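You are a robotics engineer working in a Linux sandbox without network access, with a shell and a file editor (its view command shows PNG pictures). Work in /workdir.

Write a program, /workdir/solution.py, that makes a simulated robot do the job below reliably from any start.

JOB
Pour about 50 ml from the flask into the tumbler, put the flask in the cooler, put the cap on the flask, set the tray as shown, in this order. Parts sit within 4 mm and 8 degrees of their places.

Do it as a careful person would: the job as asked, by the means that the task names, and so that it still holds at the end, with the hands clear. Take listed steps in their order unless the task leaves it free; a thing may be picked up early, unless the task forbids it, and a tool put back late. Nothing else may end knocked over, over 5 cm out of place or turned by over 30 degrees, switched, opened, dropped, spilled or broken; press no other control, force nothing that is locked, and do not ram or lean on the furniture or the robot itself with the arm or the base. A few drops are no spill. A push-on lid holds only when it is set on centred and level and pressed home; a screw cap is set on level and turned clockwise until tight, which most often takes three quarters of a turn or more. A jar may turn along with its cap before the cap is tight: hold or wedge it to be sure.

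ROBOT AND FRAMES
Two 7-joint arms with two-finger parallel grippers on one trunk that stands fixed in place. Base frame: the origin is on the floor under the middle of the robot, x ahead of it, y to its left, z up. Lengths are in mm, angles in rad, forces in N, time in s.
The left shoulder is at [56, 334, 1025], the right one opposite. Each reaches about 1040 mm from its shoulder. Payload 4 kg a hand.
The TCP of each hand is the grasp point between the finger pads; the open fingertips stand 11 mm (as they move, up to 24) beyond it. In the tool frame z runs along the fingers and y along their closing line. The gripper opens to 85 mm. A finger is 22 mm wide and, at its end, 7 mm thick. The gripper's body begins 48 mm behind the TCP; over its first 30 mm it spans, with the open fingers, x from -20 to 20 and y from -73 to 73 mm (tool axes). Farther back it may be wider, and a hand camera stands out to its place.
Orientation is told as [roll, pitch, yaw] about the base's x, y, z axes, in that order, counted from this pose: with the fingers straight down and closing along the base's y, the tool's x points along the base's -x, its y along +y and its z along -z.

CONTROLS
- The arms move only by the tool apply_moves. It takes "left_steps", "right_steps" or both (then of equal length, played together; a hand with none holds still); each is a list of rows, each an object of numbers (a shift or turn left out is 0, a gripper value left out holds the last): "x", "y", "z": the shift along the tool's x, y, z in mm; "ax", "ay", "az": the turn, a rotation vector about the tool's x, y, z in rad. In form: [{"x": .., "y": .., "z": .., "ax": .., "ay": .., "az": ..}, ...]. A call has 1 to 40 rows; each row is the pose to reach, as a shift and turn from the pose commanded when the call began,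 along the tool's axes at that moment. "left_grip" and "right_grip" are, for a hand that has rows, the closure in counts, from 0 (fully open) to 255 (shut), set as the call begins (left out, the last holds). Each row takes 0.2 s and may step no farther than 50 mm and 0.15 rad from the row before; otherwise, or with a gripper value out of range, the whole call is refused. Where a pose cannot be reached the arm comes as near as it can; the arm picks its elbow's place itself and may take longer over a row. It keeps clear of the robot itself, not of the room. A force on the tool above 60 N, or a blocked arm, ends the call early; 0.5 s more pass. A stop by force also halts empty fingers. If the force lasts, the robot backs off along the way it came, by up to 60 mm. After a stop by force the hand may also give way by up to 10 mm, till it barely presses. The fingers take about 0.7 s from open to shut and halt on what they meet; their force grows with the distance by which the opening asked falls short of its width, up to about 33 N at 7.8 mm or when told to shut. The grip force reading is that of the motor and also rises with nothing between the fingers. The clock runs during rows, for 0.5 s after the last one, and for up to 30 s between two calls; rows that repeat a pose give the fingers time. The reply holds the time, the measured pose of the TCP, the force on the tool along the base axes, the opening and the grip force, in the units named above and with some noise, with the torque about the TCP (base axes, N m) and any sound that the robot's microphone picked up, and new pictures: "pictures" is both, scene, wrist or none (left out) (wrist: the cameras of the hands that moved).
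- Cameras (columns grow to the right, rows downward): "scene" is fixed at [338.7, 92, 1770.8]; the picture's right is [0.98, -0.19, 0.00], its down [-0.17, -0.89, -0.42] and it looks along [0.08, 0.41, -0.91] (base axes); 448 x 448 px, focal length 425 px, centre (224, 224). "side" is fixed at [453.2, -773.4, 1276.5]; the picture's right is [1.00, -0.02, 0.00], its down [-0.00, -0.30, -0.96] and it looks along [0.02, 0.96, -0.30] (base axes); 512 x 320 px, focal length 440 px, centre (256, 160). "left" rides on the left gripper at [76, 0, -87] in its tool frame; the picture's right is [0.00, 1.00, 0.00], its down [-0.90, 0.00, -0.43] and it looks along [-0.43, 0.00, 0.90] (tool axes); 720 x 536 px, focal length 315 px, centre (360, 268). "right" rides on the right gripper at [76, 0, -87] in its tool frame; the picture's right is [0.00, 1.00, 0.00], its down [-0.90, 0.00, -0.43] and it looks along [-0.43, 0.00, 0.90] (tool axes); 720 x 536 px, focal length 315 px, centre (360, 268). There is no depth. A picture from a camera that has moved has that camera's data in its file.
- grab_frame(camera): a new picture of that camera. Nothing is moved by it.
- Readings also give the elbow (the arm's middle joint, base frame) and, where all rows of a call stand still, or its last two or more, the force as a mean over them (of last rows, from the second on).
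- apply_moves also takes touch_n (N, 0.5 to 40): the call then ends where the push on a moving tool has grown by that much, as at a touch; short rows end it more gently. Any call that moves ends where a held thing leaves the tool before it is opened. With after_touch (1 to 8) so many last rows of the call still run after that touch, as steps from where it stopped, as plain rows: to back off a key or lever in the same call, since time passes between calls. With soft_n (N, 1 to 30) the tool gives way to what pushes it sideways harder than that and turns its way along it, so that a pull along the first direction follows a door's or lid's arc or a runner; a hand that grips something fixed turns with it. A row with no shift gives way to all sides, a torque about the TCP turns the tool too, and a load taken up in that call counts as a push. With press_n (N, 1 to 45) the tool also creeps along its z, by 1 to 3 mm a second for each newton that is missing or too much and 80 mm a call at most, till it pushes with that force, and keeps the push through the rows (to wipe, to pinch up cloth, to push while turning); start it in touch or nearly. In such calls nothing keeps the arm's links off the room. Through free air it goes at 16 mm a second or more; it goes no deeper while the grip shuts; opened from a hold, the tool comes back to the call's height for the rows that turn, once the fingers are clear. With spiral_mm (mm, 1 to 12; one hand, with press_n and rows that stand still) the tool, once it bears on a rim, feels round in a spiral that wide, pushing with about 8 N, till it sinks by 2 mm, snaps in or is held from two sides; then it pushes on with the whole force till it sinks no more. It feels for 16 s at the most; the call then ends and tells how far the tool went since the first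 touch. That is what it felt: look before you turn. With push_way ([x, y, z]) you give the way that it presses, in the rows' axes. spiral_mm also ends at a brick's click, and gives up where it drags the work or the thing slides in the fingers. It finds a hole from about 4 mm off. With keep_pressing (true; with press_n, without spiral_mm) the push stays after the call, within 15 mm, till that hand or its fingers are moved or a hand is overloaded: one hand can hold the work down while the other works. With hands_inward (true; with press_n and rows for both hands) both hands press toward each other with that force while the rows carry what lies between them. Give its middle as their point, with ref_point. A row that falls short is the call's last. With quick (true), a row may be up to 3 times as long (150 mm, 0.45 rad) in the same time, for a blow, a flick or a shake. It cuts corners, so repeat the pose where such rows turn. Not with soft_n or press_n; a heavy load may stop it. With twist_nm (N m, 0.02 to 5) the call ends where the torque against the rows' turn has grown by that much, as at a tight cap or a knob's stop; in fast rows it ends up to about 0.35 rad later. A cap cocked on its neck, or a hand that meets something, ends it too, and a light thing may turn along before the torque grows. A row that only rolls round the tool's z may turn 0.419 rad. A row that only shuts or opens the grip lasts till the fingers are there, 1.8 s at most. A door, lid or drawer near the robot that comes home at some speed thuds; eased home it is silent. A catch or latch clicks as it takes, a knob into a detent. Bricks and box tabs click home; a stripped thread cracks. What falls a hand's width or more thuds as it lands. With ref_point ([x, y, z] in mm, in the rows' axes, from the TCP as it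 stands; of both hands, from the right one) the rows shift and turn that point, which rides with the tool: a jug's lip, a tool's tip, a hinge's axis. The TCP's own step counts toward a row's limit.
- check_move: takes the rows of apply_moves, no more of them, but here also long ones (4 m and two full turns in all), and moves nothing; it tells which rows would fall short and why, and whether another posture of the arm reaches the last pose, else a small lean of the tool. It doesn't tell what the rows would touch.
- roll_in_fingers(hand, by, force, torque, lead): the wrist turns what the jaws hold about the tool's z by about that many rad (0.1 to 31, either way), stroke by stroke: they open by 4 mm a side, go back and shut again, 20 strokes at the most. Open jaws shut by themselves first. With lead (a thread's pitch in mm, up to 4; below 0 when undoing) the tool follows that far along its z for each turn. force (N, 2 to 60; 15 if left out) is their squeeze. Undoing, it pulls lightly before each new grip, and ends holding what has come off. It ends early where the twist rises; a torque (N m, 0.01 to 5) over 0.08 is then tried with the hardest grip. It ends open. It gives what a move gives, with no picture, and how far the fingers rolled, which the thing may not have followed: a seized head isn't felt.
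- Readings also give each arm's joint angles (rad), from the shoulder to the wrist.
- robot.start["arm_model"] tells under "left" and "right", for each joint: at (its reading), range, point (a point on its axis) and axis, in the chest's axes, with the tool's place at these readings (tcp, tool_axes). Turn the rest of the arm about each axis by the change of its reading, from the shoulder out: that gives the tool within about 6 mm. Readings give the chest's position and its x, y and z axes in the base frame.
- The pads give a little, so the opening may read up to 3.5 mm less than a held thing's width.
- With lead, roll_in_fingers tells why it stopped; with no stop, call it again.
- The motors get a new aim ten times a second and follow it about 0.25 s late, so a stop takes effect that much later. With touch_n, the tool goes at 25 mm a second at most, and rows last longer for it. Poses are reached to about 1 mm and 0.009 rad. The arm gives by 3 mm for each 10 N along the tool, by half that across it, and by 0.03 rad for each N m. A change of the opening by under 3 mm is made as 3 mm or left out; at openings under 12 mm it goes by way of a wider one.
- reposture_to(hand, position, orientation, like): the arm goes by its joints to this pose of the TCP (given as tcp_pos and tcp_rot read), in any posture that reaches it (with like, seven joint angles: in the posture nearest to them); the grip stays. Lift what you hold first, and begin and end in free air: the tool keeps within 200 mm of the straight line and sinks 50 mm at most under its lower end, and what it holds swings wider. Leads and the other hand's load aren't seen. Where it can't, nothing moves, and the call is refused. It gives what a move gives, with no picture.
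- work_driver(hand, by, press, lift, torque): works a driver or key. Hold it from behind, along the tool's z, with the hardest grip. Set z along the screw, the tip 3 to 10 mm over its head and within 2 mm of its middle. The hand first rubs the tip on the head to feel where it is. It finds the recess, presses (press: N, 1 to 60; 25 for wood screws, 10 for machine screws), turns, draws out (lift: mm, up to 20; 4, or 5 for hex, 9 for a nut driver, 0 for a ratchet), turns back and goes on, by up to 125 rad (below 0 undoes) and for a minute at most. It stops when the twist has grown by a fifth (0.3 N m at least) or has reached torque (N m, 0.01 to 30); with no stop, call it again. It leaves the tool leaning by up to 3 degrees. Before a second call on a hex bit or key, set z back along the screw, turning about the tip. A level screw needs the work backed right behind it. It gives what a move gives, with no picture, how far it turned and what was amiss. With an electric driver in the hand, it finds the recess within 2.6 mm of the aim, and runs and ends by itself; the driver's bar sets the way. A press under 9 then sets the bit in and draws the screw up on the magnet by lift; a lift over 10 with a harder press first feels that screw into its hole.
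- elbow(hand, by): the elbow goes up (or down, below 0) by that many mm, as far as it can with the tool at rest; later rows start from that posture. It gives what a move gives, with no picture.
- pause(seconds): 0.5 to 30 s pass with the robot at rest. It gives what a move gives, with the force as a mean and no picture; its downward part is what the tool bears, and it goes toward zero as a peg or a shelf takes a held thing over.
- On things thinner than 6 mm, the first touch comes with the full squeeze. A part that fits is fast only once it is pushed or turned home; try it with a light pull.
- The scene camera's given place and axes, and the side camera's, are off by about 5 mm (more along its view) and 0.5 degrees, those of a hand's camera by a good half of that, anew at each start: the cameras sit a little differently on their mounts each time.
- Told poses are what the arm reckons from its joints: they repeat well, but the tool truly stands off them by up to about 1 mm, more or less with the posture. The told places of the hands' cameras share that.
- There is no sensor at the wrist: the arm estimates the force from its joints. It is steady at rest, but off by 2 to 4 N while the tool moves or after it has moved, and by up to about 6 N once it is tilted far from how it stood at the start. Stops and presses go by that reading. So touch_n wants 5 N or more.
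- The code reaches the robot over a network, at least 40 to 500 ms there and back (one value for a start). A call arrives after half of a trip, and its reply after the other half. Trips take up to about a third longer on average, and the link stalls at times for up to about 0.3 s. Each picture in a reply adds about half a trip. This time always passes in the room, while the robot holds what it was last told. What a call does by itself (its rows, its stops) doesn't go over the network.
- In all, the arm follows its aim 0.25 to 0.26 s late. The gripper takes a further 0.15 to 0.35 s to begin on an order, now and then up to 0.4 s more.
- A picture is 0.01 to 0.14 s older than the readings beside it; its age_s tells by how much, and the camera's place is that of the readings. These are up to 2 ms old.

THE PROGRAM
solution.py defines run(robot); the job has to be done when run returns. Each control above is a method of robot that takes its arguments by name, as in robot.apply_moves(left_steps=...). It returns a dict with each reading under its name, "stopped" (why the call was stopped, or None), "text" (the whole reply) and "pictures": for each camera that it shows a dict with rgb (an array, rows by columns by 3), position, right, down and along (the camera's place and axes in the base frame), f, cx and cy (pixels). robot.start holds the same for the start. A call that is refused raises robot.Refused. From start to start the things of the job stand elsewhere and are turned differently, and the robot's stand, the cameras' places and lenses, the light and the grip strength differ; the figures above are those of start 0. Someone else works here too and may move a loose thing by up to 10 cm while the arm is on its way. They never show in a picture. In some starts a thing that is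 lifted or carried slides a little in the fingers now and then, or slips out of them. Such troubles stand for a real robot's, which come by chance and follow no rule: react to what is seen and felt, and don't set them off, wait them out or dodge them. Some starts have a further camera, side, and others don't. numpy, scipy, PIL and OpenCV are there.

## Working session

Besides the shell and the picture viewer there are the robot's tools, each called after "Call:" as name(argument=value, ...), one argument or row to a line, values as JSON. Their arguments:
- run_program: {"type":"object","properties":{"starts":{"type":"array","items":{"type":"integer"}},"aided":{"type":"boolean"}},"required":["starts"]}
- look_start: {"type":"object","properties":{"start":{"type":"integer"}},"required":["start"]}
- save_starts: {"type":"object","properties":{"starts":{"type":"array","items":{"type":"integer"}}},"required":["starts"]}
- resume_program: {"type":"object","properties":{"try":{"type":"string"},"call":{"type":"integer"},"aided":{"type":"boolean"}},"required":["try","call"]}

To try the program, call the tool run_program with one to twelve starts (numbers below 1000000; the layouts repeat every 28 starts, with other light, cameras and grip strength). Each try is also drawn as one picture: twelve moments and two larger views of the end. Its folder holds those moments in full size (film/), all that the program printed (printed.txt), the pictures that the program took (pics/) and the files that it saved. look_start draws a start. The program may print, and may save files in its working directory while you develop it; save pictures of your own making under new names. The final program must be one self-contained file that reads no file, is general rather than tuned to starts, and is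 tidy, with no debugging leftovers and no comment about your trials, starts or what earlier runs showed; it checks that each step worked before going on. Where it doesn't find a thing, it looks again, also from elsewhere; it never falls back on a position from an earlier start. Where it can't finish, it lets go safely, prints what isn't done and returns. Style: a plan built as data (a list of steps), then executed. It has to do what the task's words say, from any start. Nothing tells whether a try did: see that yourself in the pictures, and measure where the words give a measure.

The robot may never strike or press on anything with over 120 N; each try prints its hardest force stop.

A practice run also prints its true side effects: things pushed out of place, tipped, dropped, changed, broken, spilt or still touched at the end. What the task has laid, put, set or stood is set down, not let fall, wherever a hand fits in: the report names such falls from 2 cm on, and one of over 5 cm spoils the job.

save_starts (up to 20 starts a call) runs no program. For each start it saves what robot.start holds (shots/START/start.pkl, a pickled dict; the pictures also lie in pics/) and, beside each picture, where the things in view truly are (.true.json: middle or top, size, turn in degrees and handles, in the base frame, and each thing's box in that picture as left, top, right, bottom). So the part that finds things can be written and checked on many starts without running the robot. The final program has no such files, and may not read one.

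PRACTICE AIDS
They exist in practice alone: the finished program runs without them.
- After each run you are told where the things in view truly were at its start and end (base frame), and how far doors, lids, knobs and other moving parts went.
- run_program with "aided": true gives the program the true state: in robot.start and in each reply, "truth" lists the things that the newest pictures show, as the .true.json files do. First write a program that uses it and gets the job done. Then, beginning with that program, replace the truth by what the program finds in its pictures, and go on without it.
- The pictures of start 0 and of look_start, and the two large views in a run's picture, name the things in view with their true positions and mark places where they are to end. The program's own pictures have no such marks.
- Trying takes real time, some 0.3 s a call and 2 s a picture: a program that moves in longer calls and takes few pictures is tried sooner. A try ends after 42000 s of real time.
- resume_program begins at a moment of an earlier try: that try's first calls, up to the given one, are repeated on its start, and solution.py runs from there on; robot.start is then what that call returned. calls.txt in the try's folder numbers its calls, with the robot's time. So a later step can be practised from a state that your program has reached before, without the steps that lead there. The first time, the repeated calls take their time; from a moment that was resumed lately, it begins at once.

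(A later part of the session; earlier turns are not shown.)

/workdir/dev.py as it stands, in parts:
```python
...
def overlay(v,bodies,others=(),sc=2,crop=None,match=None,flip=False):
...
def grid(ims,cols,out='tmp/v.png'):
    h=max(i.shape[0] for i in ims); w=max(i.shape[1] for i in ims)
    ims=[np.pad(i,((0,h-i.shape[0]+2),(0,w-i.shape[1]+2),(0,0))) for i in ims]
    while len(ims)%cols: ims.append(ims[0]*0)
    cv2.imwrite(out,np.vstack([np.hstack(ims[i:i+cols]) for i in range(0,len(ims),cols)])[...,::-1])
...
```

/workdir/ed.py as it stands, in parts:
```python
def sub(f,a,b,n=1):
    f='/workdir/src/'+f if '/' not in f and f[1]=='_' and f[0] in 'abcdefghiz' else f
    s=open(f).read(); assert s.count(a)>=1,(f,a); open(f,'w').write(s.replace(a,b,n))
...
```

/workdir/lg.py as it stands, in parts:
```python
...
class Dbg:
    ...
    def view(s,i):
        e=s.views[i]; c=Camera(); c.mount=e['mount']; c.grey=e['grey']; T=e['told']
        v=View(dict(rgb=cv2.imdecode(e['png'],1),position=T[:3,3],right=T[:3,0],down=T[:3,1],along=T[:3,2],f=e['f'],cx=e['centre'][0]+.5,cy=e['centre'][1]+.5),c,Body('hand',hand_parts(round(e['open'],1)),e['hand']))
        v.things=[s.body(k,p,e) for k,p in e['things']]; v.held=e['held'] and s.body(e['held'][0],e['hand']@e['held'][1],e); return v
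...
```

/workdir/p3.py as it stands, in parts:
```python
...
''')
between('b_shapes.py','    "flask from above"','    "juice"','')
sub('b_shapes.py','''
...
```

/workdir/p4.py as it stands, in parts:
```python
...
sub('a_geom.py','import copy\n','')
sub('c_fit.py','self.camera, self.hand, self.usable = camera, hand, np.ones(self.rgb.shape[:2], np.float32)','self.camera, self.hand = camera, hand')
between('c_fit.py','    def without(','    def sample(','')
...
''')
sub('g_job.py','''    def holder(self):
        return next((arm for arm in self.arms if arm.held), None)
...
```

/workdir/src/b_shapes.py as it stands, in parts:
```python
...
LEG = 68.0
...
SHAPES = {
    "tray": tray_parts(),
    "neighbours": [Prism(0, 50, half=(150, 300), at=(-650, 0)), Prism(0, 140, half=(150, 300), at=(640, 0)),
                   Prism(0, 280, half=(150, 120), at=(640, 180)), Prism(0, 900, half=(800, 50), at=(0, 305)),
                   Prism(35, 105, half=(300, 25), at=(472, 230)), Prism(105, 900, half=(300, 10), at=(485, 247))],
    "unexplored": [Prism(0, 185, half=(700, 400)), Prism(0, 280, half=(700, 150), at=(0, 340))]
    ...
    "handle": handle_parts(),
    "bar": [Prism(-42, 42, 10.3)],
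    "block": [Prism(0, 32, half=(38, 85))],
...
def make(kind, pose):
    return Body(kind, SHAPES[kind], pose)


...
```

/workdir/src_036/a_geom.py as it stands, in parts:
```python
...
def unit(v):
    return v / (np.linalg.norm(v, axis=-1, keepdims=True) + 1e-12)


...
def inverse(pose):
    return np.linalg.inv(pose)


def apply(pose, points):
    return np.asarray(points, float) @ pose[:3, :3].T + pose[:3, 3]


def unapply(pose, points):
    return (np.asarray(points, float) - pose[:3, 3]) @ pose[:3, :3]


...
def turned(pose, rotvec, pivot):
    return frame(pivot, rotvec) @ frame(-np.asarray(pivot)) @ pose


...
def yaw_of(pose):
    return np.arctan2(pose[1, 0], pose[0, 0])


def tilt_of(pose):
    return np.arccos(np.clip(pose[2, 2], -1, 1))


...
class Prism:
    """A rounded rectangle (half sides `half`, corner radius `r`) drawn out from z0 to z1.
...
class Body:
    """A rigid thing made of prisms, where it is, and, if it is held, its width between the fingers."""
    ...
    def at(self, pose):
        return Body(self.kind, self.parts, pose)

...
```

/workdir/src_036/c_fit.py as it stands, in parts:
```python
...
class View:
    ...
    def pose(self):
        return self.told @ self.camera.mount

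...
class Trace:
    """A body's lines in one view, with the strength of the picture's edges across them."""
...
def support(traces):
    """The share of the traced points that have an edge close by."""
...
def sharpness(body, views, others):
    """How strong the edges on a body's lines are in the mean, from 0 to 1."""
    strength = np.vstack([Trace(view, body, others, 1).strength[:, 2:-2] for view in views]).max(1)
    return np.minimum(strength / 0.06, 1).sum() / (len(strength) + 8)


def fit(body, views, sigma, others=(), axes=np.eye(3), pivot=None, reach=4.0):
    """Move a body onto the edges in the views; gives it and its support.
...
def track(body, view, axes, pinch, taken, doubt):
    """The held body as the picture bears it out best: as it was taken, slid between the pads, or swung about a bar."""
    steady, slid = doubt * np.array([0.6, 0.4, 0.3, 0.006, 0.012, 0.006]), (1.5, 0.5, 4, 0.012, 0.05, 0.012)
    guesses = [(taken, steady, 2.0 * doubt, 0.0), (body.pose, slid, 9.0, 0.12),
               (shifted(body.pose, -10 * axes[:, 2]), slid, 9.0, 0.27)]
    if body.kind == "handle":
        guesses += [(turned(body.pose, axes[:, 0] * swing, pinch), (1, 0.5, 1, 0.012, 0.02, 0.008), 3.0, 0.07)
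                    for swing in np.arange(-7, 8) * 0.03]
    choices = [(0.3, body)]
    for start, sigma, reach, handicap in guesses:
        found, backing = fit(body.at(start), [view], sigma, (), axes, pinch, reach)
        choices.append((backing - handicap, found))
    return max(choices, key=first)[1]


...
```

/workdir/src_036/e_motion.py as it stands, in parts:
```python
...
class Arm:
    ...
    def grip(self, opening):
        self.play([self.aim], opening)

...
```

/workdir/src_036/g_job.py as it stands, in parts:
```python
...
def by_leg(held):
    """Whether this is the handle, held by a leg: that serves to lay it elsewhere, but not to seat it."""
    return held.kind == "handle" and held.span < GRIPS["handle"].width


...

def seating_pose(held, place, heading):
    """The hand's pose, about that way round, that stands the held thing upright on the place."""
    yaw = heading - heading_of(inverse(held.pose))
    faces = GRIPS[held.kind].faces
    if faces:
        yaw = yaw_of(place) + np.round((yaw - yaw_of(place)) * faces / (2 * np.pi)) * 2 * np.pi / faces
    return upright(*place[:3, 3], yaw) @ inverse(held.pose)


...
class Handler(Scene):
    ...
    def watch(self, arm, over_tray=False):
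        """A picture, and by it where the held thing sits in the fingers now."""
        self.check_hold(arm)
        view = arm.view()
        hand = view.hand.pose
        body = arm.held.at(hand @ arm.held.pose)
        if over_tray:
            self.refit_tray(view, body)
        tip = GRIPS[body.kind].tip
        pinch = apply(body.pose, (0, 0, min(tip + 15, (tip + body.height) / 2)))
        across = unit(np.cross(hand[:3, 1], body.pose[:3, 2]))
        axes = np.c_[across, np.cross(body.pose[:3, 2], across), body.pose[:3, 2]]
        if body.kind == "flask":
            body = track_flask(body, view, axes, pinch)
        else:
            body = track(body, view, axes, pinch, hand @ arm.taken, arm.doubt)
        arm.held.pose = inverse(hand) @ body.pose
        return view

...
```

```bash
cd /workdir; cat > w0.py <<'E'
from lg import *
D=Dbg('036_start0')
for i in (122,123,124):
    v=D.view(i); b=[t for t in v.things if t.kind=='block'][0]; h=v.held or [t for t in v.things if t.kind=='handle'][0]
    print(i,unapply(b.pose,apply(h.pose,[(0,68,0),(0,-68,0),(0,0,165)])).round(1).tolist(),(inverse(b.pose)@h.pose)[:3,2])
    print(' block support',fit(b,[v],(2.5,2.5,.4,0,0,.02),[t for t in v.things if t is not b]+([v.held] if v.held else []),reach=4.)[1], [ (t['name'],t.get('centre'),t.get('yaw'),t.get('tilt')) for t in D.log[D.views[i]['n']]['truth'] or [] if 'handle' in t['name'] or 'block' in t['name']])
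ims=[]
for i in (112,113,123,124):
    v=D.view(i); b=[t for t in v.things if t.kind=='block'][0]
    ims.append(overlay(v,[b],v.things,sc=.9))
grid(ims,2)
E
python w0.py
```

```text
122 [[-15.9, 68.8, 31.8], [-18.4, -66.5, 18.6], [-0.3, -15.1, 188.5]] [ 0.1  -0.1   0.99]
 block support 0.8714410162480648 [('carrying handle', [203.0, 710.0, 853.0], -46.0, 8), ('drilled block', [215.0, 710.0, 756.0], 45.0, 0)]
123 [[-17.6, 67.9, 32.0], [-17.9, -67.5, 18.8], [-0.6, -15.8, 188.7]] [ 0.1  -0.1   0.99]
 block support 0.8579920615076514 [('carrying handle', [203.0, 710.0, 853.0], -46.0, 8), ('drilled block', [215.0, 710.0, 756.0], 45.0, 0)]
124 [[-17.3, 68.6, 78.2], [-17.2, -66.7, 64.2], [-0.6, -15.9, 234.5]] [ 0.1  -0.1   0.99]
 block support 0.14583787226584266 [('carrying handle', [203.0, 710.0, 898.0], -46.0, 8), ('drilled block', [220.0, 697.0, 793.0], 31.0, 15)]
```

View /workdir/tmp/v.png

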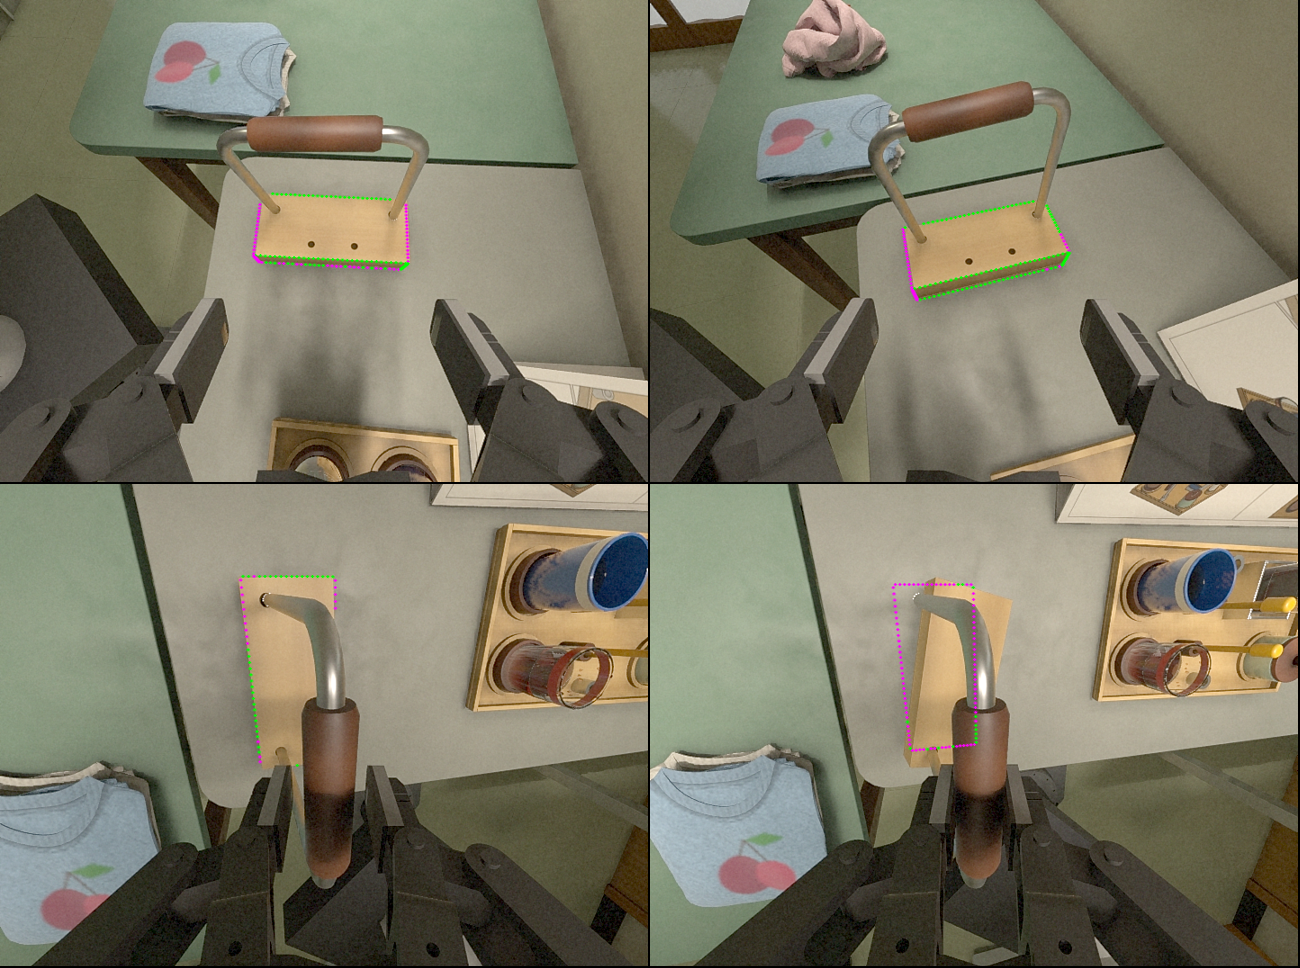

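```bash
cd /workdir; cat > w12.py <<'E'
from lg import *
D=Dbg('036_start12')
for e in D.log[436:620]:
    by=[x for x in e['by'] if x not in('play','follow','call','view','<module>')][-2:]
    if e['control']=='check_move' or 'look' in '/'.join(by) or 'rest' in by or ('go' in by and 'left_grip' in e['opt'] and e['opt']['left_grip']==2): continue
    t=[(t.get('centre'),t.get('yaw'),t.get('tilt')) for t in e['truth'] or [] if 'handle' in t['name']]
    i=[k for k,v in enumerate(D.views) if v['n']==e['n']]
    s=''
    if i:
        v=D.view(i[0]); 
        if v.held: s=f" held mid {apply(v.held.pose,(0,0,87.6)).round(1)} z {v.held.pose[:3,2]}"
    print(e['n'],e['arm'][0],'/'.join(by),i or '',e['pose'][:3,3].round(0),'z',e['pose'][:3,2],'w',e['open'],t if i else '',s,str(e['extra'])[:40])
E
python w12.py | cut -c1-230 | head -70
```

```text
436 l empty_hand/grip  [ 624.  288. 1023.] z [ 0.19 -0.3  -0.93] w 0.0   {}
437 l rise/move  [ 624.  287. 1083.] z [ 0.19 -0.3  -0.93] w 0.0   {}
482 l travel/lift_elbow  [610. 253. 924.] z [ 0.81  0.22 -0.54] w 84.8   {}
517 l travel/lift_elbow  [514. 102. 886.] z [ 0.55  0.39 -0.73] w 84.8   {}
524 l travel/lift_elbow  [521. 286. 853.] z [ 0.54 -0.65 -0.54] w 84.8   {}
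534 r go/travel  [ 608.  -72. 1036.] z [ 0.18  0.17 -0.97] w 84.5   {}
537 r go/travel  [ 593.  -27. 1036.] z [ 0.24 -0.03 -0.97] w 84.5   {}
540 r go/travel  [ 533.   18. 1014.] z [ 0.43 -0.2  -0.88] w 84.5   {}
552 r go/travel  [ 586. -377.  996.] z [ 0.21  0.13 -0.97] w 84.5   {}
555 r go/travel  [ 714. -262.  975.] z [ 0.4  -0.27 -0.88] w 84.5   {}
558 r go/travel  [547. 140. 821.] z [-0.01  0.33 -0.94] w 21.6   {}
559 r lay_anew/take [142] [547. 140. 821.] z [-0.01  0.33 -0.94] w 21.6 [([614.0, 173.0, 774.0], 103.0, 96)]  {}
560 r take/move  [548. 140. 824.] z [-0.02  0.33 -0.94] w 21.6   {}
561 r take/move  [548. 140. 788.] z [-0.02  0.33 -0.94] w 21.6   {}
562 r take/close_on [143] [548. 140. 788.] z [-0.02  0.33 -0.94] w 21.6 [([614.0, 173.0, 774.0], 103.0, 96)]  {}
563 r close_on/grip  [548. 140. 788.] z [-0.02  0.33 -0.94] w 10.0   {}
564 r rise/move  [547. 140. 833.] z [-0.02  0.33 -0.94] w 10.0   {}
565 r close_on/watch [144] [547. 140. 833.] z [-0.02  0.33 -0.94] w 10.0 [([614.0, 174.0, 818.0], 104.0, 96)]  held mid [613.6 174.  818.6] z [ 0.04 -0.99 -0.1 ] {}
566 r travel/lift_elbow  [547. 140. 834.] z [-0.02  0.33 -0.94] w 10.0   {}
568 r go/travel  [ 647. -270.  831.] z [ 0.18 -0.   -0.98] w 10.0   {}
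569 r lay_anew/move  [ 648. -270.  782.] z [ 0.18 -0.   -0.98] w 10.0   {}
570 r lay_anew/move  [ 648. -269.  766.] z [ 0.19 -0.   -0.98] w 10.0   {'stopped': "stopped in row 14 (right ha
571 r release/grip  [ 648. -270.  766.] z [ 0.18 -0.   -0.98] w 17.6   {}
572 r release/move  [ 648. -270.  801.] z [ 0.18 -0.   -0.98] w 17.6   {}
573 r rise/move  [ 648. -270.  846.] z [ 0.18 -0.   -0.98] w 17.6   {}
575 r go/travel  [ 622. -337. 1026.] z [ 0.25 -0.01 -0.97] w 84.5   {}
578 r go/travel  [ 538. -428.  970.] z [ 0.57  0.38 -0.73] w 84.5   {}
581 r go/travel  [ 541. -240.  970.] z [ 0.55 -0.4  -0.73] w 84.5   {}
591 r go/travel  [ 575. -205.  970.] z [ 0.41 -0.54 -0.73] w 84.5   {}
594 r go/travel  [ 664. -335.  913.] z [ 0.  0. -1.] w 84.5   {}
597 r go/travel  [ 575. -404.  859.] z [ 0.56  0.38 -0.73] w 84.5   {}
599 r travel/lift_elbow  [ 575. -404.  859.] z [ 0.56  0.38 -0.74] w 84.5   {}
601 r go/travel  [ 557. -251.  826.] z [ 0.69 -0.48 -0.54] w 84.5   {}
603 r travel/lift_elbow  [ 557. -251.  826.] z [ 0.69 -0.48 -0.54] w 84.5   {}
614 r go/travel  [ 602. -236.  861.] z [ 0.42 -0.54 -0.73] w 84.0   {}
616 r travel/lift_elbow  [ 602. -236.  861.] z [ 0.42 -0.54 -0.73] w 84.5   {}
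618 r go/travel  [ 599. -334.  800.] z [ 0.    0.17 -0.99] w 32.7   {}
619 r fetch/take [153] [ 599. -334.  800.] z [ 0.    0.17 -0.99] w 32.7 [([677.0, -338.0, 748.0], 180.0, 88), ([610.0, -545.0, 809.0], -90.0, 0)]  {}
```

```bash
cd /workdir; sed -i 's/D.log\[436:620\]/D.log[619:680]/' w12.py; python w12.py | cut -c1-230 | head -48
```

```text
619 r fetch/take [153] [ 599. -334.  800.] z [ 0.    0.17 -0.99] w 32.7 [([677.0, -338.0, 748.0], 180.0, 88), ([610.0, -545.0, 809.0], -90.0, 0)]  {}
620 r take/move  [ 599. -334.  801.] z [ 0.    0.17 -0.99] w 32.7   {}
621 r take/move  [ 599. -334.  766.] z [ 0.01  0.17 -0.99] w 32.7   {}
622 r take/close_on [154] [ 599. -334.  766.] z [ 0.01  0.17 -0.99] w 32.7 [([677.0, -338.0, 748.0], 180.0, 88), ([610.0, -545.0, 809.0], -90.0, 0)]  {}
623 r close_on/grip  [ 599. -334.  766.] z [ 0.01  0.17 -0.99] w 20.8   {}
624 r rise/move  [ 599. -335.  784.] z [ 0.01  0.17 -0.99] w 20.8   {}
625 r close_on/watch [155] [ 599. -335.  784.] z [ 0.01  0.17 -0.99] w 20.8 [([676.0, -340.0, 766.0], -180.0, 88), ([610.0, -545.0, 809.0], -90.0, 0)]  held mid [ 676.6 -336.2  765.8] z [-1.    0.03  0.04] {}
628 r go/travel  [ 648.  -51. 1004.] z [ 0.06  1.   -0.03] w 20.8   {}
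629 r go/travel  [648. -51. 951.] z [ 0.06  1.   -0.03] w 20.8   {}
630 r seat/watch [156] [648. -51. 951.] z [ 0.06  1.   -0.03] w 20.8 [([645.0, -31.0, 873.0], 96.0, 4)]  held mid [647.5 -35.4 874. ] z [0. 0. 1.] {}
631 r seat/move  [651. -49. 951.] z [ 0.05  1.   -0.03] w 20.8   {}
632 r seat/move  [651. -49. 936.] z [ 0.05  1.   -0.03] w 20.8   {}
633 r seat/watch [157] [651. -49. 936.] z [ 0.05  1.   -0.03] w 20.8 [([647.0, -29.0, 858.0], 97.0, 4)]  held mid [647.3 -34.3 858.3] z [-0. -0.  1.] {}
634 r seat/move  [652. -50. 936.] z [ 0.05  1.   -0.03] w 20.8   {}
635 r seat/move  [652. -50. 932.] z [ 0.05  1.   -0.03] w 20.8   {'stopped': "stopped in row 7 (right han
636 r seat/watch [158] [652. -50. 932.] z [ 0.05  1.   -0.03] w 20.8 [([648.0, -30.0, 854.0], 97.0, 4)]  held mid [648.4 -35.3 854.3] z [0. 0. 1.] {}
637 r rise/move  [651. -49. 950.] z [ 0.05  1.   -0.03] w 20.8   {}
638 r seat/watch [159] [651. -49. 950.] z [ 0.05  1.   -0.03] w 20.8 [([647.0, -30.0, 872.0], 97.0, 4)]  held mid [647.  -34.7 872.5] z [0.   0.01 1.  ] {}
639 r seat/move  [651. -49. 950.] z [ 0.06  1.   -0.03] w 20.8   {}
640 r seat/move  [651. -49. 932.] z [ 0.06  1.   -0.02] w 20.8   {'stopped': "stopped in row 16 (right ha
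641 r seat/watch [160] [651. -49. 932.] z [ 0.06  1.   -0.02] w 20.8 [([647.0, -29.0, 854.0], 96.0, 4)]  held mid [647.5 -34.  854.6] z [ 0. -0.  1.] {}
642 r rise/move  [651. -48. 950.] z [ 0.06  1.   -0.02] w 20.8   {}
643 r seat/watch [161] [651. -48. 950.] z [ 0.06  1.   -0.02] w 20.8 [([647.0, -28.0, 872.0], 96.0, 4)]  held mid [647.2 -32.8 872.4] z [-0. -0.  1.] {}
644 r seat/move  [652. -49. 950.] z [ 0.05  1.   -0.04] w 20.8   {}
645 r seat/move  [653. -49. 932.] z [ 0.05  1.   -0.04] w 20.8   {'stopped': "stopped in row 16 (right ha
646 r seat/watch [162] [653. -49. 932.] z [ 0.05  1.   -0.04] w 20.8 [([649.0, -30.0, 854.0], 97.0, 3)]  held mid [649.2 -35.1 854.7] z [-0.    0.01  1.  ] {}
647 r rise/move  [652. -48. 951.] z [ 0.05  1.   -0.04] w 20.5   {}
648 r seat/watch [163] [652. -48. 951.] z [ 0.05  1.   -0.04] w 20.5 [([648.0, -24.0, 872.0], 96.0, 6)]  held mid [648.9 -33.5 873.1] z [-0.  0.  1.] {}
649 r seat/move  [650. -48. 951.] z [ 0.06  1.   -0.04] w 20.5   {}
650 r seat/move  [651. -49. 914.] z [ 0.06  1.   -0.03] w 20.5   {'stopped': "stopped in row 29 (right ha
651 r seat/watch [164] [651. -49. 914.] z [ 0.06  1.   -0.03] w 20.5 [([647.0, -25.0, 836.0], 96.0, 7)]  held mid [648.  -33.8 836.2] z [-0.   -0.01  1.  ] {}
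652 r release/grip  [650. -49. 914.] z [ 0.06  1.   -0.04] w 28.4   {}
653 r release/move  [649. -85. 915.] z [ 0.06  1.   -0.04] w 28.4   {}
654 r press/grip  [649. -85. 915.] z [ 0.06  1.   -0.04] w 20.0   {}
```

```bash
cd /workdir; python - <<'E'
from ed import *
sub('g_job.py','''        across = unit(np.cross(hand[:3, 1], body.pose[:3, 2]))
        axes = np.c_[across, np.cross(body.pose[:3, 2], across), body.pose[:3, 2]]
''','''        axes = sliding_axes(arm.held, hand)
''')
sub('g_job.py','''def seating_pose(held''','''def sliding_axes(held, hand):
    """Base axes for a held thing's play: across the pads, through them, and the way that it slides out less."""
    lengthwise = held.pose[:3, 2]
    if held.kind == "handle" and not by_leg(held):
        lengthwise = unit(np.cross(held.pose[:3, 1], (0, held.pose[0, 1], 0)))
        lengthwise *= -np.sign(lengthwise[2])
    across = unit(np.cross((0, 1, 0), lengthwise))
    return hand[:3, :3] @ np.c_[across, np.cross(lengthwise, across), lengthwise]


def seating_pose(held''')
sub('g_job.py','''        lengthwise = unit(np.cross(held.pose[:3, 1], (0, held.pose[0, 1], 0)))
        lengthwise *= -np.sign(lengthwise[2])
''','''        lengthwise = unit(np.cross((0, held.pose[0, 1], 0), held.pose[:3, 1]))
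''')
sub('g_job.py','"""Base axes for a held thing\'s play: across the pads, through them, and the way that it slides out less."""','"""The axes of a held thing\'s play in the base frame: across the pads, through them, and into the grip."""')
E
cat > w12b.py <<'E'
from lg import *
def run_(r,idx,doubt=2.5):
    D=Dbg(r); held=None
    for i in idx:
        v=D.view(i); e=D.views[i]; hand=e['hand']
        if held is None: held=Body('handle',SHAPES['handle'],e['held'][1].copy(),20.6); taken=held.pose.copy()
        body=held.at(hand@held.pose); pinch=apply(body.pose,(0,0,min(169,(154+body.height)/2)))
        ax=sliding_axes(held,hand); body=track(body,v,ax,pinch,hand@taken,doubt); held.pose=inverse(hand)@body.pose
        t=[(t.get('centre'),t.get('yaw'),t.get('tilt')) for t in D.log[e['n']]['truth'] or [] if 'handle' in t['name']][:1]
        print(i,apply(body.pose,(0,0,87.6)).round(1),round(np.degrees(tilt_of(body.pose)),1),round(np.degrees(yaw_of(body.pose)),1),'s %.2f'%support([Trace(v,body,(),3)]),t,(hand[:3,:3].T@ax)[:,2])
run_('036_start12',range(155,165))
run_('036_start0',range(124,128))
E
python w12b.py
```

```text
155 [ 676.  -337.7  765.3] 88.0 130.3 s 0.42 [([676.0, -340.0, 766.0], -180.0, 88)] [ 0.17 -0.   -0.99]
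156 [646.  -36.2 873.9] 1.1 95.8 s 0.53 [([645.0, -31.0, 873.0], 96.0, 4)] [ 0.13 -0.   -0.99]
157 [647.3 -33.9 858.2] 0.4 96.7 s 0.52 [([647.0, -29.0, 858.0], 97.0, 4)] [ 0.16 -0.   -0.99]
158 [648.1 -34.7 854.7] 0.2 97.0 s 0.50 [([648.0, -30.0, 854.0], 97.0, 4)] [ 0.16 -0.   -0.99]
159 [647.2 -34.6 872.4] 0.3 96.7 s 0.53 [([647.0, -30.0, 872.0], 97.0, 4)] [ 0.17 -0.   -0.99]
160 [647.2 -34.1 854.7] 0.3 97.0 s 0.51 [([647.0, -29.0, 854.0], 96.0, 4)] [ 0.16 -0.   -0.99]
161 [647.1 -32.6 872.6] 0.4 96.3 s 0.51 [([647.0, -28.0, 872.0], 96.0, 4)] [ 0.18  0.   -0.98]
162 [649.4 -34.8 854.9] 0.3 95.9 s 0.57 [([649.0, -30.0, 854.0], 97.0, 3)] [ 0.17 -0.   -0.99]
163 [648.3 -24.8 873.7] 6.5 94.7 s 0.61 [([648.0, -24.0, 872.0], 96.0, 6)] [ 0.15 -0.   -0.99]
164 [647.2 -25.7 837. ] 6.7 94.0 s 0.63 [([647.0, -25.0, 836.0], 96.0, 7)] [ 0.13 -0.   -0.99]
124 [202.1 708.4 898.7] 8.2 -45.8 s 0.61 [([203.0, 710.0, 898.0], -46.0, 8)] [-0.01  0.   -1.  ]
125 [483.1 486.8 875.7] 1.0 -47.4 s 0.65 [([484.0, 488.0, 875.0], -47.0, 1)] [-0. -0. -1.]
126 [482.8 485.4 857.2] 0.1 -47.0 s 0.67 [([484.0, 487.0, 857.0], -47.0, 0)] [-0.02 -0.   -1.  ]
127 [482.8 484.5 837.5] 0.5 -46.9 s 0.55 [([484.0, 486.0, 837.0], -47.0, 0)] [-0.02 -0.   -1.  ]
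```

```bash
cd /workdir; cat > w12c.py <<'E'
from lg import *
D=Dbg('036_start12'); ims=[]
for i in (155,157):
    v=D.view(i); e=D.views[i]; hand=e['hand']; held=Body('handle',SHAPES['handle'],e['held'][1].copy(),20.6)
    body=held.at(hand@held.pose); pinch=apply(body.pose,(0,0,164.6)); ax=sliding_axes(held,hand); R=[]
    for sw in np.arange(-5,6)*.03:
        f,s=fit(body.at(turned(body.pose,ax[:,0]*sw,pinch)),[v],(1,.5,1,.012,.02,.008),(),ax,pinch,3.)
        print(i,round(sw,2),apply(f.pose,(0,0,87.6)).round(1),apply(f.pose,(0,0,165)).round(1),round(np.degrees(tilt_of(f.pose)),1),'%.2f'%s); R.append((s,f))
    ims+=[overlay(v,[body],sc=1),overlay(v,[max(R,key=first)[1]],sc=1)]
grid(ims,2)
E
python w12c.py
```

```text
155 -0.15 [ 675.  -338.   754.9] [ 599.  -335.9  769.4] 79.2 0.41
155 -0.12 [ 675.4 -338.   757.1] [ 599.  -335.9  769.4] 80.9 0.38
155 -0.09 [ 675.6 -337.9  757.9] [ 598.9 -335.8  767.4] 82.9 0.38
155 -0.06 [ 675.9 -337.9  760.4] [ 598.9 -335.8  768.2] 84.2 0.34
155 -0.03 [ 676.1 -337.8  763.8] [ 598.9 -335.4  768.8] 86.3 0.35
155 0.0 [ 676.1 -337.7  764.2] [ 598.8 -335.3  767.5] 87.6 0.39
155 0.03 [ 676.4 -337.8  766.9] [ 599.1 -335.6  767.5] 89.6 0.39
155 0.06 [ 676.2 -337.4  770.2] [ 598.8 -334.7  767.8] 91.7 0.29
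155 0.09 [ 676.4 -337.7  771.4] [ 599.1 -335.6  767.4] 93.0 0.39
155 0.12 [ 676.1 -337.6  773.9] [ 599.  -335.4  767.7] 94.6 0.38
155 0.15 [ 675.8 -337.4  776.6] [ 598.9 -334.9  767.8] 96.5 0.32
157 -0.15 [645.8 -23.  859.1] [646.5 -34.7 935.6] 8.7 0.45
157 -0.12 [646.6 -26.4 858.7] [647.3 -34.7 935.7] 6.2 0.40
157 -0.09 [646.8 -28.7 858.6] [646.9 -35.  935.7] 4.7 0.51
157 -0.06 [646.9 -29.4 858.4] [646.8 -34.4 935.7] 3.7 0.56
157 -0.03 [647.1 -32.3 858.3] [646.8 -34.6 935.7] 1.7 0.53
157 0.0 [647.3 -34.4 858.3] [646.9 -34.6 935.7] 0.3 0.53
157 0.03 [647.5 -36.4 858.2] [646.8 -34.2 935.6] 1.7 0.51
157 0.06 [647.8 -38.8 858.4] [646.8 -34.4 935.7] 3.4 0.49
157 0.09 [647.8 -41.3 858.6] [646.9 -34.4 935.7] 5.2 0.46
157 0.12 [648.1 -43.2 858.8] [646.7 -34.3 935.6] 6.7 0.45
157 0.15 [648.  -43.9 859.4] [647.  -32.8 936. ] 8.3 0.45
```

View /workdir/tmp/v.png

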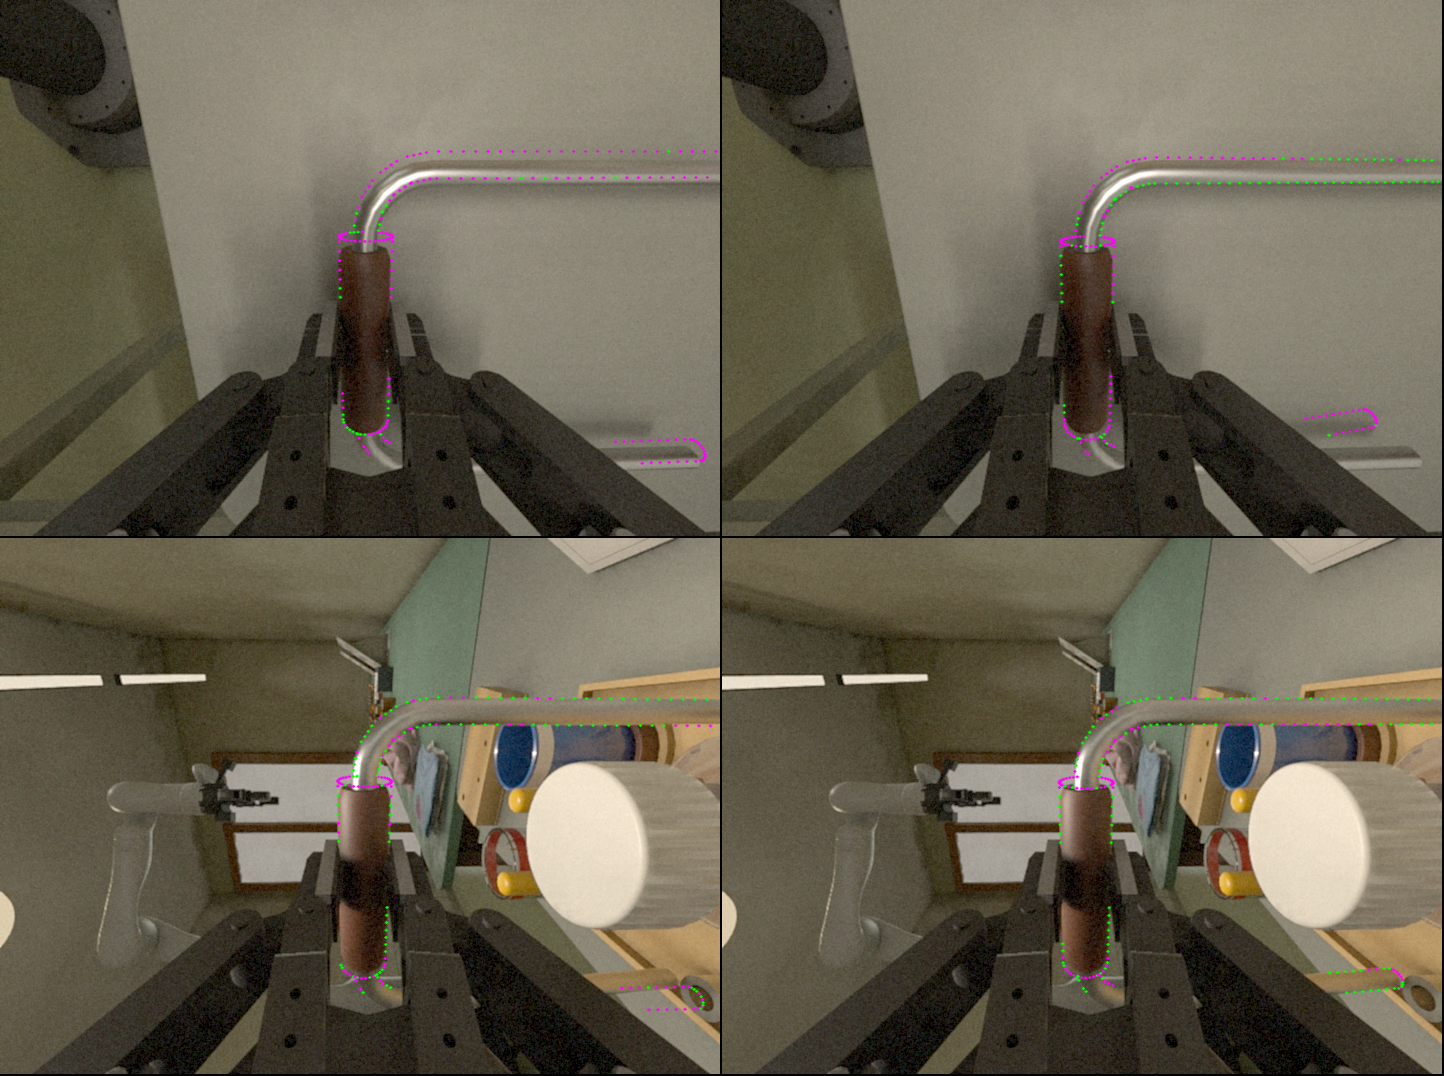

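```bash
cd /workdir; cat > w12d.py <<'E'
from lg import *
FEET=[Prism(0,70,4.7,at=(0,y),edges='sb') for y in(-LEG,LEG)]
for r in ('036_start12','033_start262','034_start262','035_start262','036_start5','036_start20','036_start14'):
    D=Dbg(r)
    for i,e in enumerate(D.views):
        if not e['held'] or e['held'][0]!='handle' or abs(e['held'][1][1,2])<.5 or e['open']<15: continue
        v=D.view(i); hand=e['hand']; held=Body('handle',SHAPES['handle'],e['held'][1].copy(),20.6)
        body=held.at(hand@held.pose); pinch=apply(body.pose,(0,0,164.6)); ax=sliding_axes(held,hand)
        body=track(body,v,ax,pinch,body.pose,1.0)
        S=np.arange(-40,41)*.005; P=[turned(body.pose,body.pose[:3,1]*s,apply(body.pose,(0,0,165))) for s in S]
        sh=np.array([sharpness(Body('f',FEET,p),[v],()) for p in P]); su=np.array([support([Trace(v,Body('f',FEET,p),(),3)]) for p in P])
        t=[(t.get('centre'),t.get('tilt')) for t in D.log[e['n']]['truth'] or [] if 'handle' in t['name']][:1]
        o=f'{r[:3]} {i} now {apply(body.pose,(0,0,87.6)).round(1)}'
        for m in (sh,su):
            k=m.argmax(); far=np.abs(S-S[k])>.025; o+=f' | {S[k]:.3f} {m[k]:.2f}/{m[far].max():.2f} {apply(P[k],(0,0,87.6)).round(1)}'
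        print(o,t)
E
python w12d.py
```

```text
036 155 now [ 674.6 -338.1  752.7] | 0.155 0.39/0.38 [ 676.3 -338.1  764.5] | 0.010 0.49/0.45 [ 674.8 -338.1  753.4] [([676.0, -340.0, 766.0], 88)]
036 156 now [645.9 -34.6 874.1] | -0.045 0.59/0.54 [645.6 -31.1 874.1] | -0.045 0.67/0.44 [645.6 -31.1 874.1] [([645.0, -31.0, 873.0], 4)]
036 157 now [647.3 -34.2 858.2] | -0.070 0.63/0.50 [646.7 -28.8 858.4] | -0.070 0.63/0.50 [646.7 -28.8 858.4] [([647.0, -29.0, 858.0], 4)]
036 158 now [648.1 -35.4 854.5] | 0.005 0.58/0.58 [648.2 -35.8 854.5] | -0.070 0.60/0.47 [647.6 -30.  854.6] [([648.0, -30.0, 854.0], 4)]
036 159 now [647.2 -34.8 872.5] | -0.070 0.65/0.51 [646.6 -29.5 872.7] | -0.070 0.61/0.47 [646.6 -29.5 872.7] [([647.0, -30.0, 872.0], 4)]
036 160 now [647.2 -34.  854.8] | 0.015 0.59/0.57 [647.4 -35.2 854.8] | -0.070 0.55/0.51 [646.7 -28.7 855. ] [([647.0, -29.0, 854.0], 4)]
036 161 now [647.2 -32.9 872.5] | -0.075 0.62/0.51 [646.5 -27.2 872.7] | -0.075 0.60/0.50 [646.5 -27.2 872.7] [([647.0, -28.0, 872.0], 4)]
036 162 now [649.4 -34.9 854.9] | 0.005 0.58/0.57 [649.4 -35.3 854.9] | -0.065 0.59/0.49 [648.8 -29.9 855.1] [([649.0, -30.0, 854.0], 3)]
036 163 now [648.  -23.9 873.6] | 0.000 0.64/0.50 [648.  -23.9 873.6] | 0.000 0.63/0.40 [648.  -23.9 873.6] [([648.0, -24.0, 872.0], 6)]
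036 164 now [647.1 -25.4 837. ] | -0.005 0.60/0.48 [647.1 -25.  837. ] | 0.000 0.72/0.53 [647.1 -25.4 837. ] [([647.0, -25.0, 836.0], 7)]
034 10 now [629.3 301.4 808.4] | 0.005 0.67/0.43 [629.2 301.4 808. ] | 0.005 0.59/0.32 [629.2 301.4 808. ] [([630.0, 301.0, 808.0], 94)]
034 11 now [619.1 -44.3 874.7] | -0.005 0.74/0.40 [619.1 -43.9 874.7] | 0.000 0.67/0.26 [619.1 -44.3 874.7] [([620.0, -45.0, 874.0], 0)]
034 12 now [620.  -44.7 857.8] | 0.000 0.71/0.39 [620.  -44.7 857.8] | 0.000 0.71/0.28 [620.  -44.7 857.8] [([621.0, -45.0, 857.0], 0)]
034 13 now [619.6 -44.1 837.9] | 0.005 0.55/0.31 [619.6 -44.5 837.9] | 0.000 0.50/0.29 [619.6 -44.1 837.9] [([620.0, -45.0, 837.0], 0)]
035 29 now [ 553.  -343.   766.8] | -0.010 0.41/0.39 [ 553.  -343.1  767.6] | 0.000 0.63/0.30 [ 553.  -343.   766.8] [([554.0, -342.0, 767.0], 88)]
035 30 now [618.7 -45.2 874.4] | 0.010 0.58/0.44 [618.7 -46.  874.4] | 0.005 0.57/0.34 [618.7 -45.6 874.4] [([620.0, -45.0, 875.0], 1)]
035 31 now [619.9 -45.5 857.2] | 0.005 0.59/0.46 [619.9 -45.9 857.2] | 0.000 0.59/0.30 [619.9 -45.5 857.2] [([621.0, -45.0, 857.0], 1)]
035 32 now [618.1 -44.3 853.1] | 0.010 0.63/0.38 [618.2 -45.1 853.2] | 0.005 0.63/0.38 [618.2 -44.7 853.1] [([621.0, -44.0, 853.0], 1)]
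035 33 now [619.2 -44.1 871.2] | 0.015 0.57/0.47 [619.2 -45.3 871.2] | 0.005 0.53/0.34 [619.2 -44.5 871.2] [([621.0, -45.0, 871.0], 1)]
035 34 now [620.  -44.3 836.9] | 0.005 0.48/0.36 [620.  -44.6 836.9] | -0.005 0.45/0.35 [620.  -43.9 836.9] [([621.0, -45.0, 837.0], 1)]
036 133 now [617.9 111.7 807.9] | 0.010 0.61/0.58 [617.8 111.5 807.2] | 0.000 0.70/0.59 [617.9 111.7 807.9] [([618.0, 112.0, 807.0], 89)]
036 134 now [631.4 -96.2 874.7] | -0.015 0.65/0.63 [631.4 -95.  874.7] | -0.025 0.63/0.58 [631.3 -94.2 874.8] [([632.0, -97.0, 874.0], 1)]
036 135 now [631.3 -97.4 857.9] | -0.015 0.62/0.60 [631.3 -96.3 857.9] | -0.030 0.64/0.52 [631.3 -95.1 857.9] [([632.0, -97.0, 857.0], 0)]
036 136 now [631.  -96.8 837.6] | -0.025 0.59/0.58 [631.  -94.9 837.6] | -0.035 0.54/0.35 [631.  -94.1 837.7] [([631.0, -96.0, 837.0], 0)]
```

```bash
cd /workdir; cat > w12e.py <<'E'
from lg import *
FEET=[Prism(0,70,4.7,at=(0,y),edges='sb') for y in(-LEG,LEG)]
ims=[]
for r,idx in (('036_start20',(134,135,136)),('036_start5',(134,135,136))):
    D=Dbg(r)
    for i in idx:
        if i>=len(D.views): continue
        e=D.views[i]
        if not e['held'] or abs(e['held'][1][1,2])<.5: continue
        v=D.view(i); hand=e['hand']; held=Body('handle',SHAPES['handle'],e['held'][1].copy(),20.6)
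        body=held.at(hand@held.pose); pinch=apply(body.pose,(0,0,164.6)); ax=sliding_axes(held,hand)
        body=track(body,v,ax,pinch,body.pose,1.0); print(r,i,inverse(hand)[:3]@np.c_[np.r_[apply(body.pose,(0,68,0)),1],np.r_[apply(body.pose,(0,-68,0)),1]])
        ims.append(overlay(v,[body],sc=.65)); ims.append(overlay(v,[Body('f',FEET,body.pose)],sc=2,crop=(468,348)))
grid(ims,2)
E
python w12e.py
```

```text
036_start20 134 [[ -91.02   33.63]
 [-164.55 -165.48]
 [ -23.78   30.62]]
036_start20 135 [[ -91.17   33.35]
 [-164.71 -165.29]
 [ -22.42   32.28]]
036_start20 136 [[ -90.9    33.54]
 [-164.86 -165.3 ]
 [ -22.6    32.27]]
```

View /workdir/tmp/v.png

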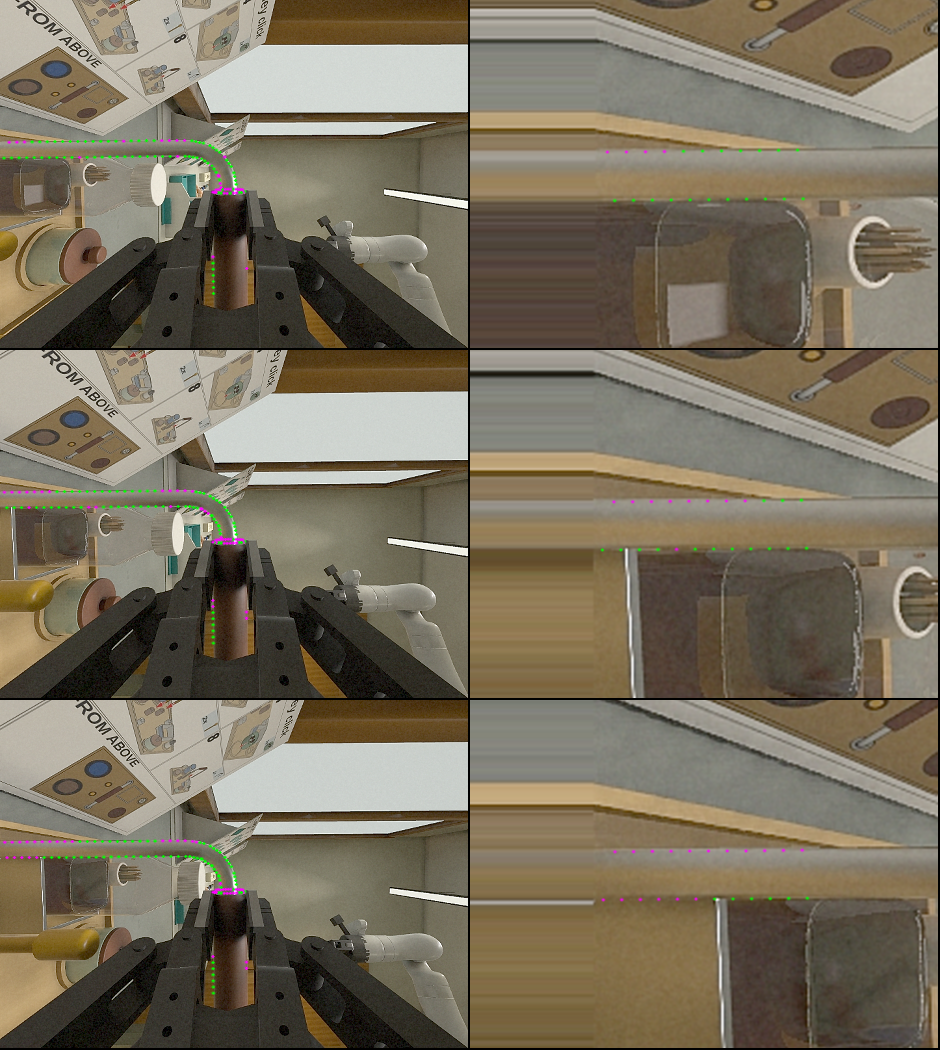

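```bash
cd /workdir; python - <<'E'
from ed import *
sub('b_shapes.py','''    "bar": [''','''    "feet": [Prism(0, 40, 4.7, at=(0, y), edges="sb") for y in (-LEG, LEG)],
    "bar": [''')
sub('c_fit.py','''        choices.append((backing - handicap, found))
''','''        if body.kind == "handle" and abs(axes[:, 1] @ body.pose[:3, 2]) > 0.5:
            backing += 0.5 * support([Trace(view, make("feet", found.pose), (), 3)])
        choices.append((backing - handicap, found))
''')
E
cat > w12b.py <<'E'
from lg import *
def run_(r,doubt=2.5):
    D=Dbg(r); held=None
    for i,e in enumerate(D.views):
        if not e['held'] or e['held'][0]!='handle' or abs(e['held'][1][1,2])<.5 or e['open']<15: held=None; continue
        v=D.view(i); hand=e['hand']
        if held is None: held=Body('handle',SHAPES['handle'],e['held'][1].copy(),20.6); taken=held.pose.copy()
        body=held.at(hand@held.pose); pinch=apply(body.pose,(0,0,min(169,(154+body.height)/2)))
        ax=sliding_axes(held,hand); body=track(body,v,ax,pinch,hand@taken,doubt); held.pose=inverse(hand)@body.pose
        t=[(t.get('centre'),t.get('yaw'),t.get('tilt')) for t in D.log[e['n']]['truth'] or [] if 'handle' in t['name']][:1]
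        print(r[:3],i,apply(body.pose,(0,0,87.6)).round(1),round(np.degrees(tilt_of(body.pose)),1),round(np.degrees(yaw_of(body.pose)),1),'s %.2f'%support([Trace(v,body,(),3)]),t)
for r in ('036_start12','034_start262','035_start262','036_start20'): run_(r)
E
python w12b.py
```

```text
036 155 [ 676.  -337.7  765.3] 88.0 130.3 s 0.42 [([676.0, -340.0, 766.0], -180.0, 88)]
036 156 [645.7 -31.8 873.7] 2.1 93.0 s 0.58 [([645.0, -31.0, 873.0], 96.0, 4)]
036 157 [646.9 -29.9 858.5] 2.2 93.5 s 0.58 [([647.0, -29.0, 858.0], 97.0, 4)]
036 158 [647.8 -31.4 854.6] 1.7 93.0 s 0.57 [([648.0, -30.0, 854.0], 97.0, 4)]
036 159 [646.9 -31.  872.6] 1.7 93.1 s 0.61 [([647.0, -30.0, 872.0], 97.0, 4)]
036 160 [647.  -30.6 855.1] 2.1 92.6 s 0.60 [([647.0, -29.0, 854.0], 96.0, 4)]
036 161 [646.9 -29.4 872.6] 2.1 92.6 s 0.59 [([647.0, -28.0, 872.0], 96.0, 4)]
036 162 [649.1 -30.8 855.1] 2.4 94.1 s 0.59 [([649.0, -30.0, 854.0], 97.0, 3)]
036 163 [648.3 -24.8 873.8] 6.6 94.4 s 0.63 [([648.0, -24.0, 872.0], 96.0, 6)]
036 164 [647.2 -25.8 837. ] 6.7 93.9 s 0.63 [([647.0, -25.0, 836.0], 96.0, 7)]
034 10 [629.  301.3 808.8] 94.7 3.9 s 0.59 [([630.0, 301.0, 808.0], -170.0, 94)]
034 11 [619.3 -44.7 874.8] 0.5 89.6 s 0.66 [([620.0, -45.0, 874.0], -92.0, 0)]
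034 12 [620.  -44.7 857.8] 0.1 90.0 s 0.64 [([621.0, -45.0, 857.0], -91.0, 0)]
034 13 [618.9 -44.2 837.9] 0.1 91.6 s 0.56 [([620.0, -45.0, 837.0], -91.0, 0)]
035 29 [ 552.8 -343.1  766. ] 88.4 -144.9 s 0.65 [([554.0, -342.0, 767.0], -31.0, 88)]
035 30 [617.9 -44.8 875. ] 0.5 90.5 s 0.61 [([620.0, -45.0, 875.0], -92.0, 1)]
035 31 [618.4 -44.2 857.4] 0.5 91.7 s 0.61 [([621.0, -45.0, 857.0], -92.0, 1)]
035 32 [618.3 -44.4 853.2] 0.5 92.5 s 0.64 [([621.0, -44.0, 853.0], -92.0, 1)]
035 33 [618.1 -45.1 871.3] 0.4 92.7 s 0.64 [([621.0, -45.0, 871.0], -92.0, 1)]
035 34 [619.9 -45.  836.7] 0.6 91.5 s 0.55 [([621.0, -45.0, 837.0], -90.0, 1)]
036 133 [617.9 111.7 808.3] 89.8 56.0 s 0.66 [([618.0, 112.0, 807.0], -122.0, 89)]
036 134 [631.1 -96.4 875.2] 0.3 91.7 s 0.62 [([632.0, -97.0, 874.0], -89.0, 1)]
036 135 [631.1 -96.6 858.4] 0.5 91.8 s 0.66 [([632.0, -97.0, 857.0], -89.0, 0)]
036 136 [ 631.4 -100.3  838.2] 3.5 91.9 s 0.64 [([631.0, -96.0, 837.0], -90.0, 0)]
```

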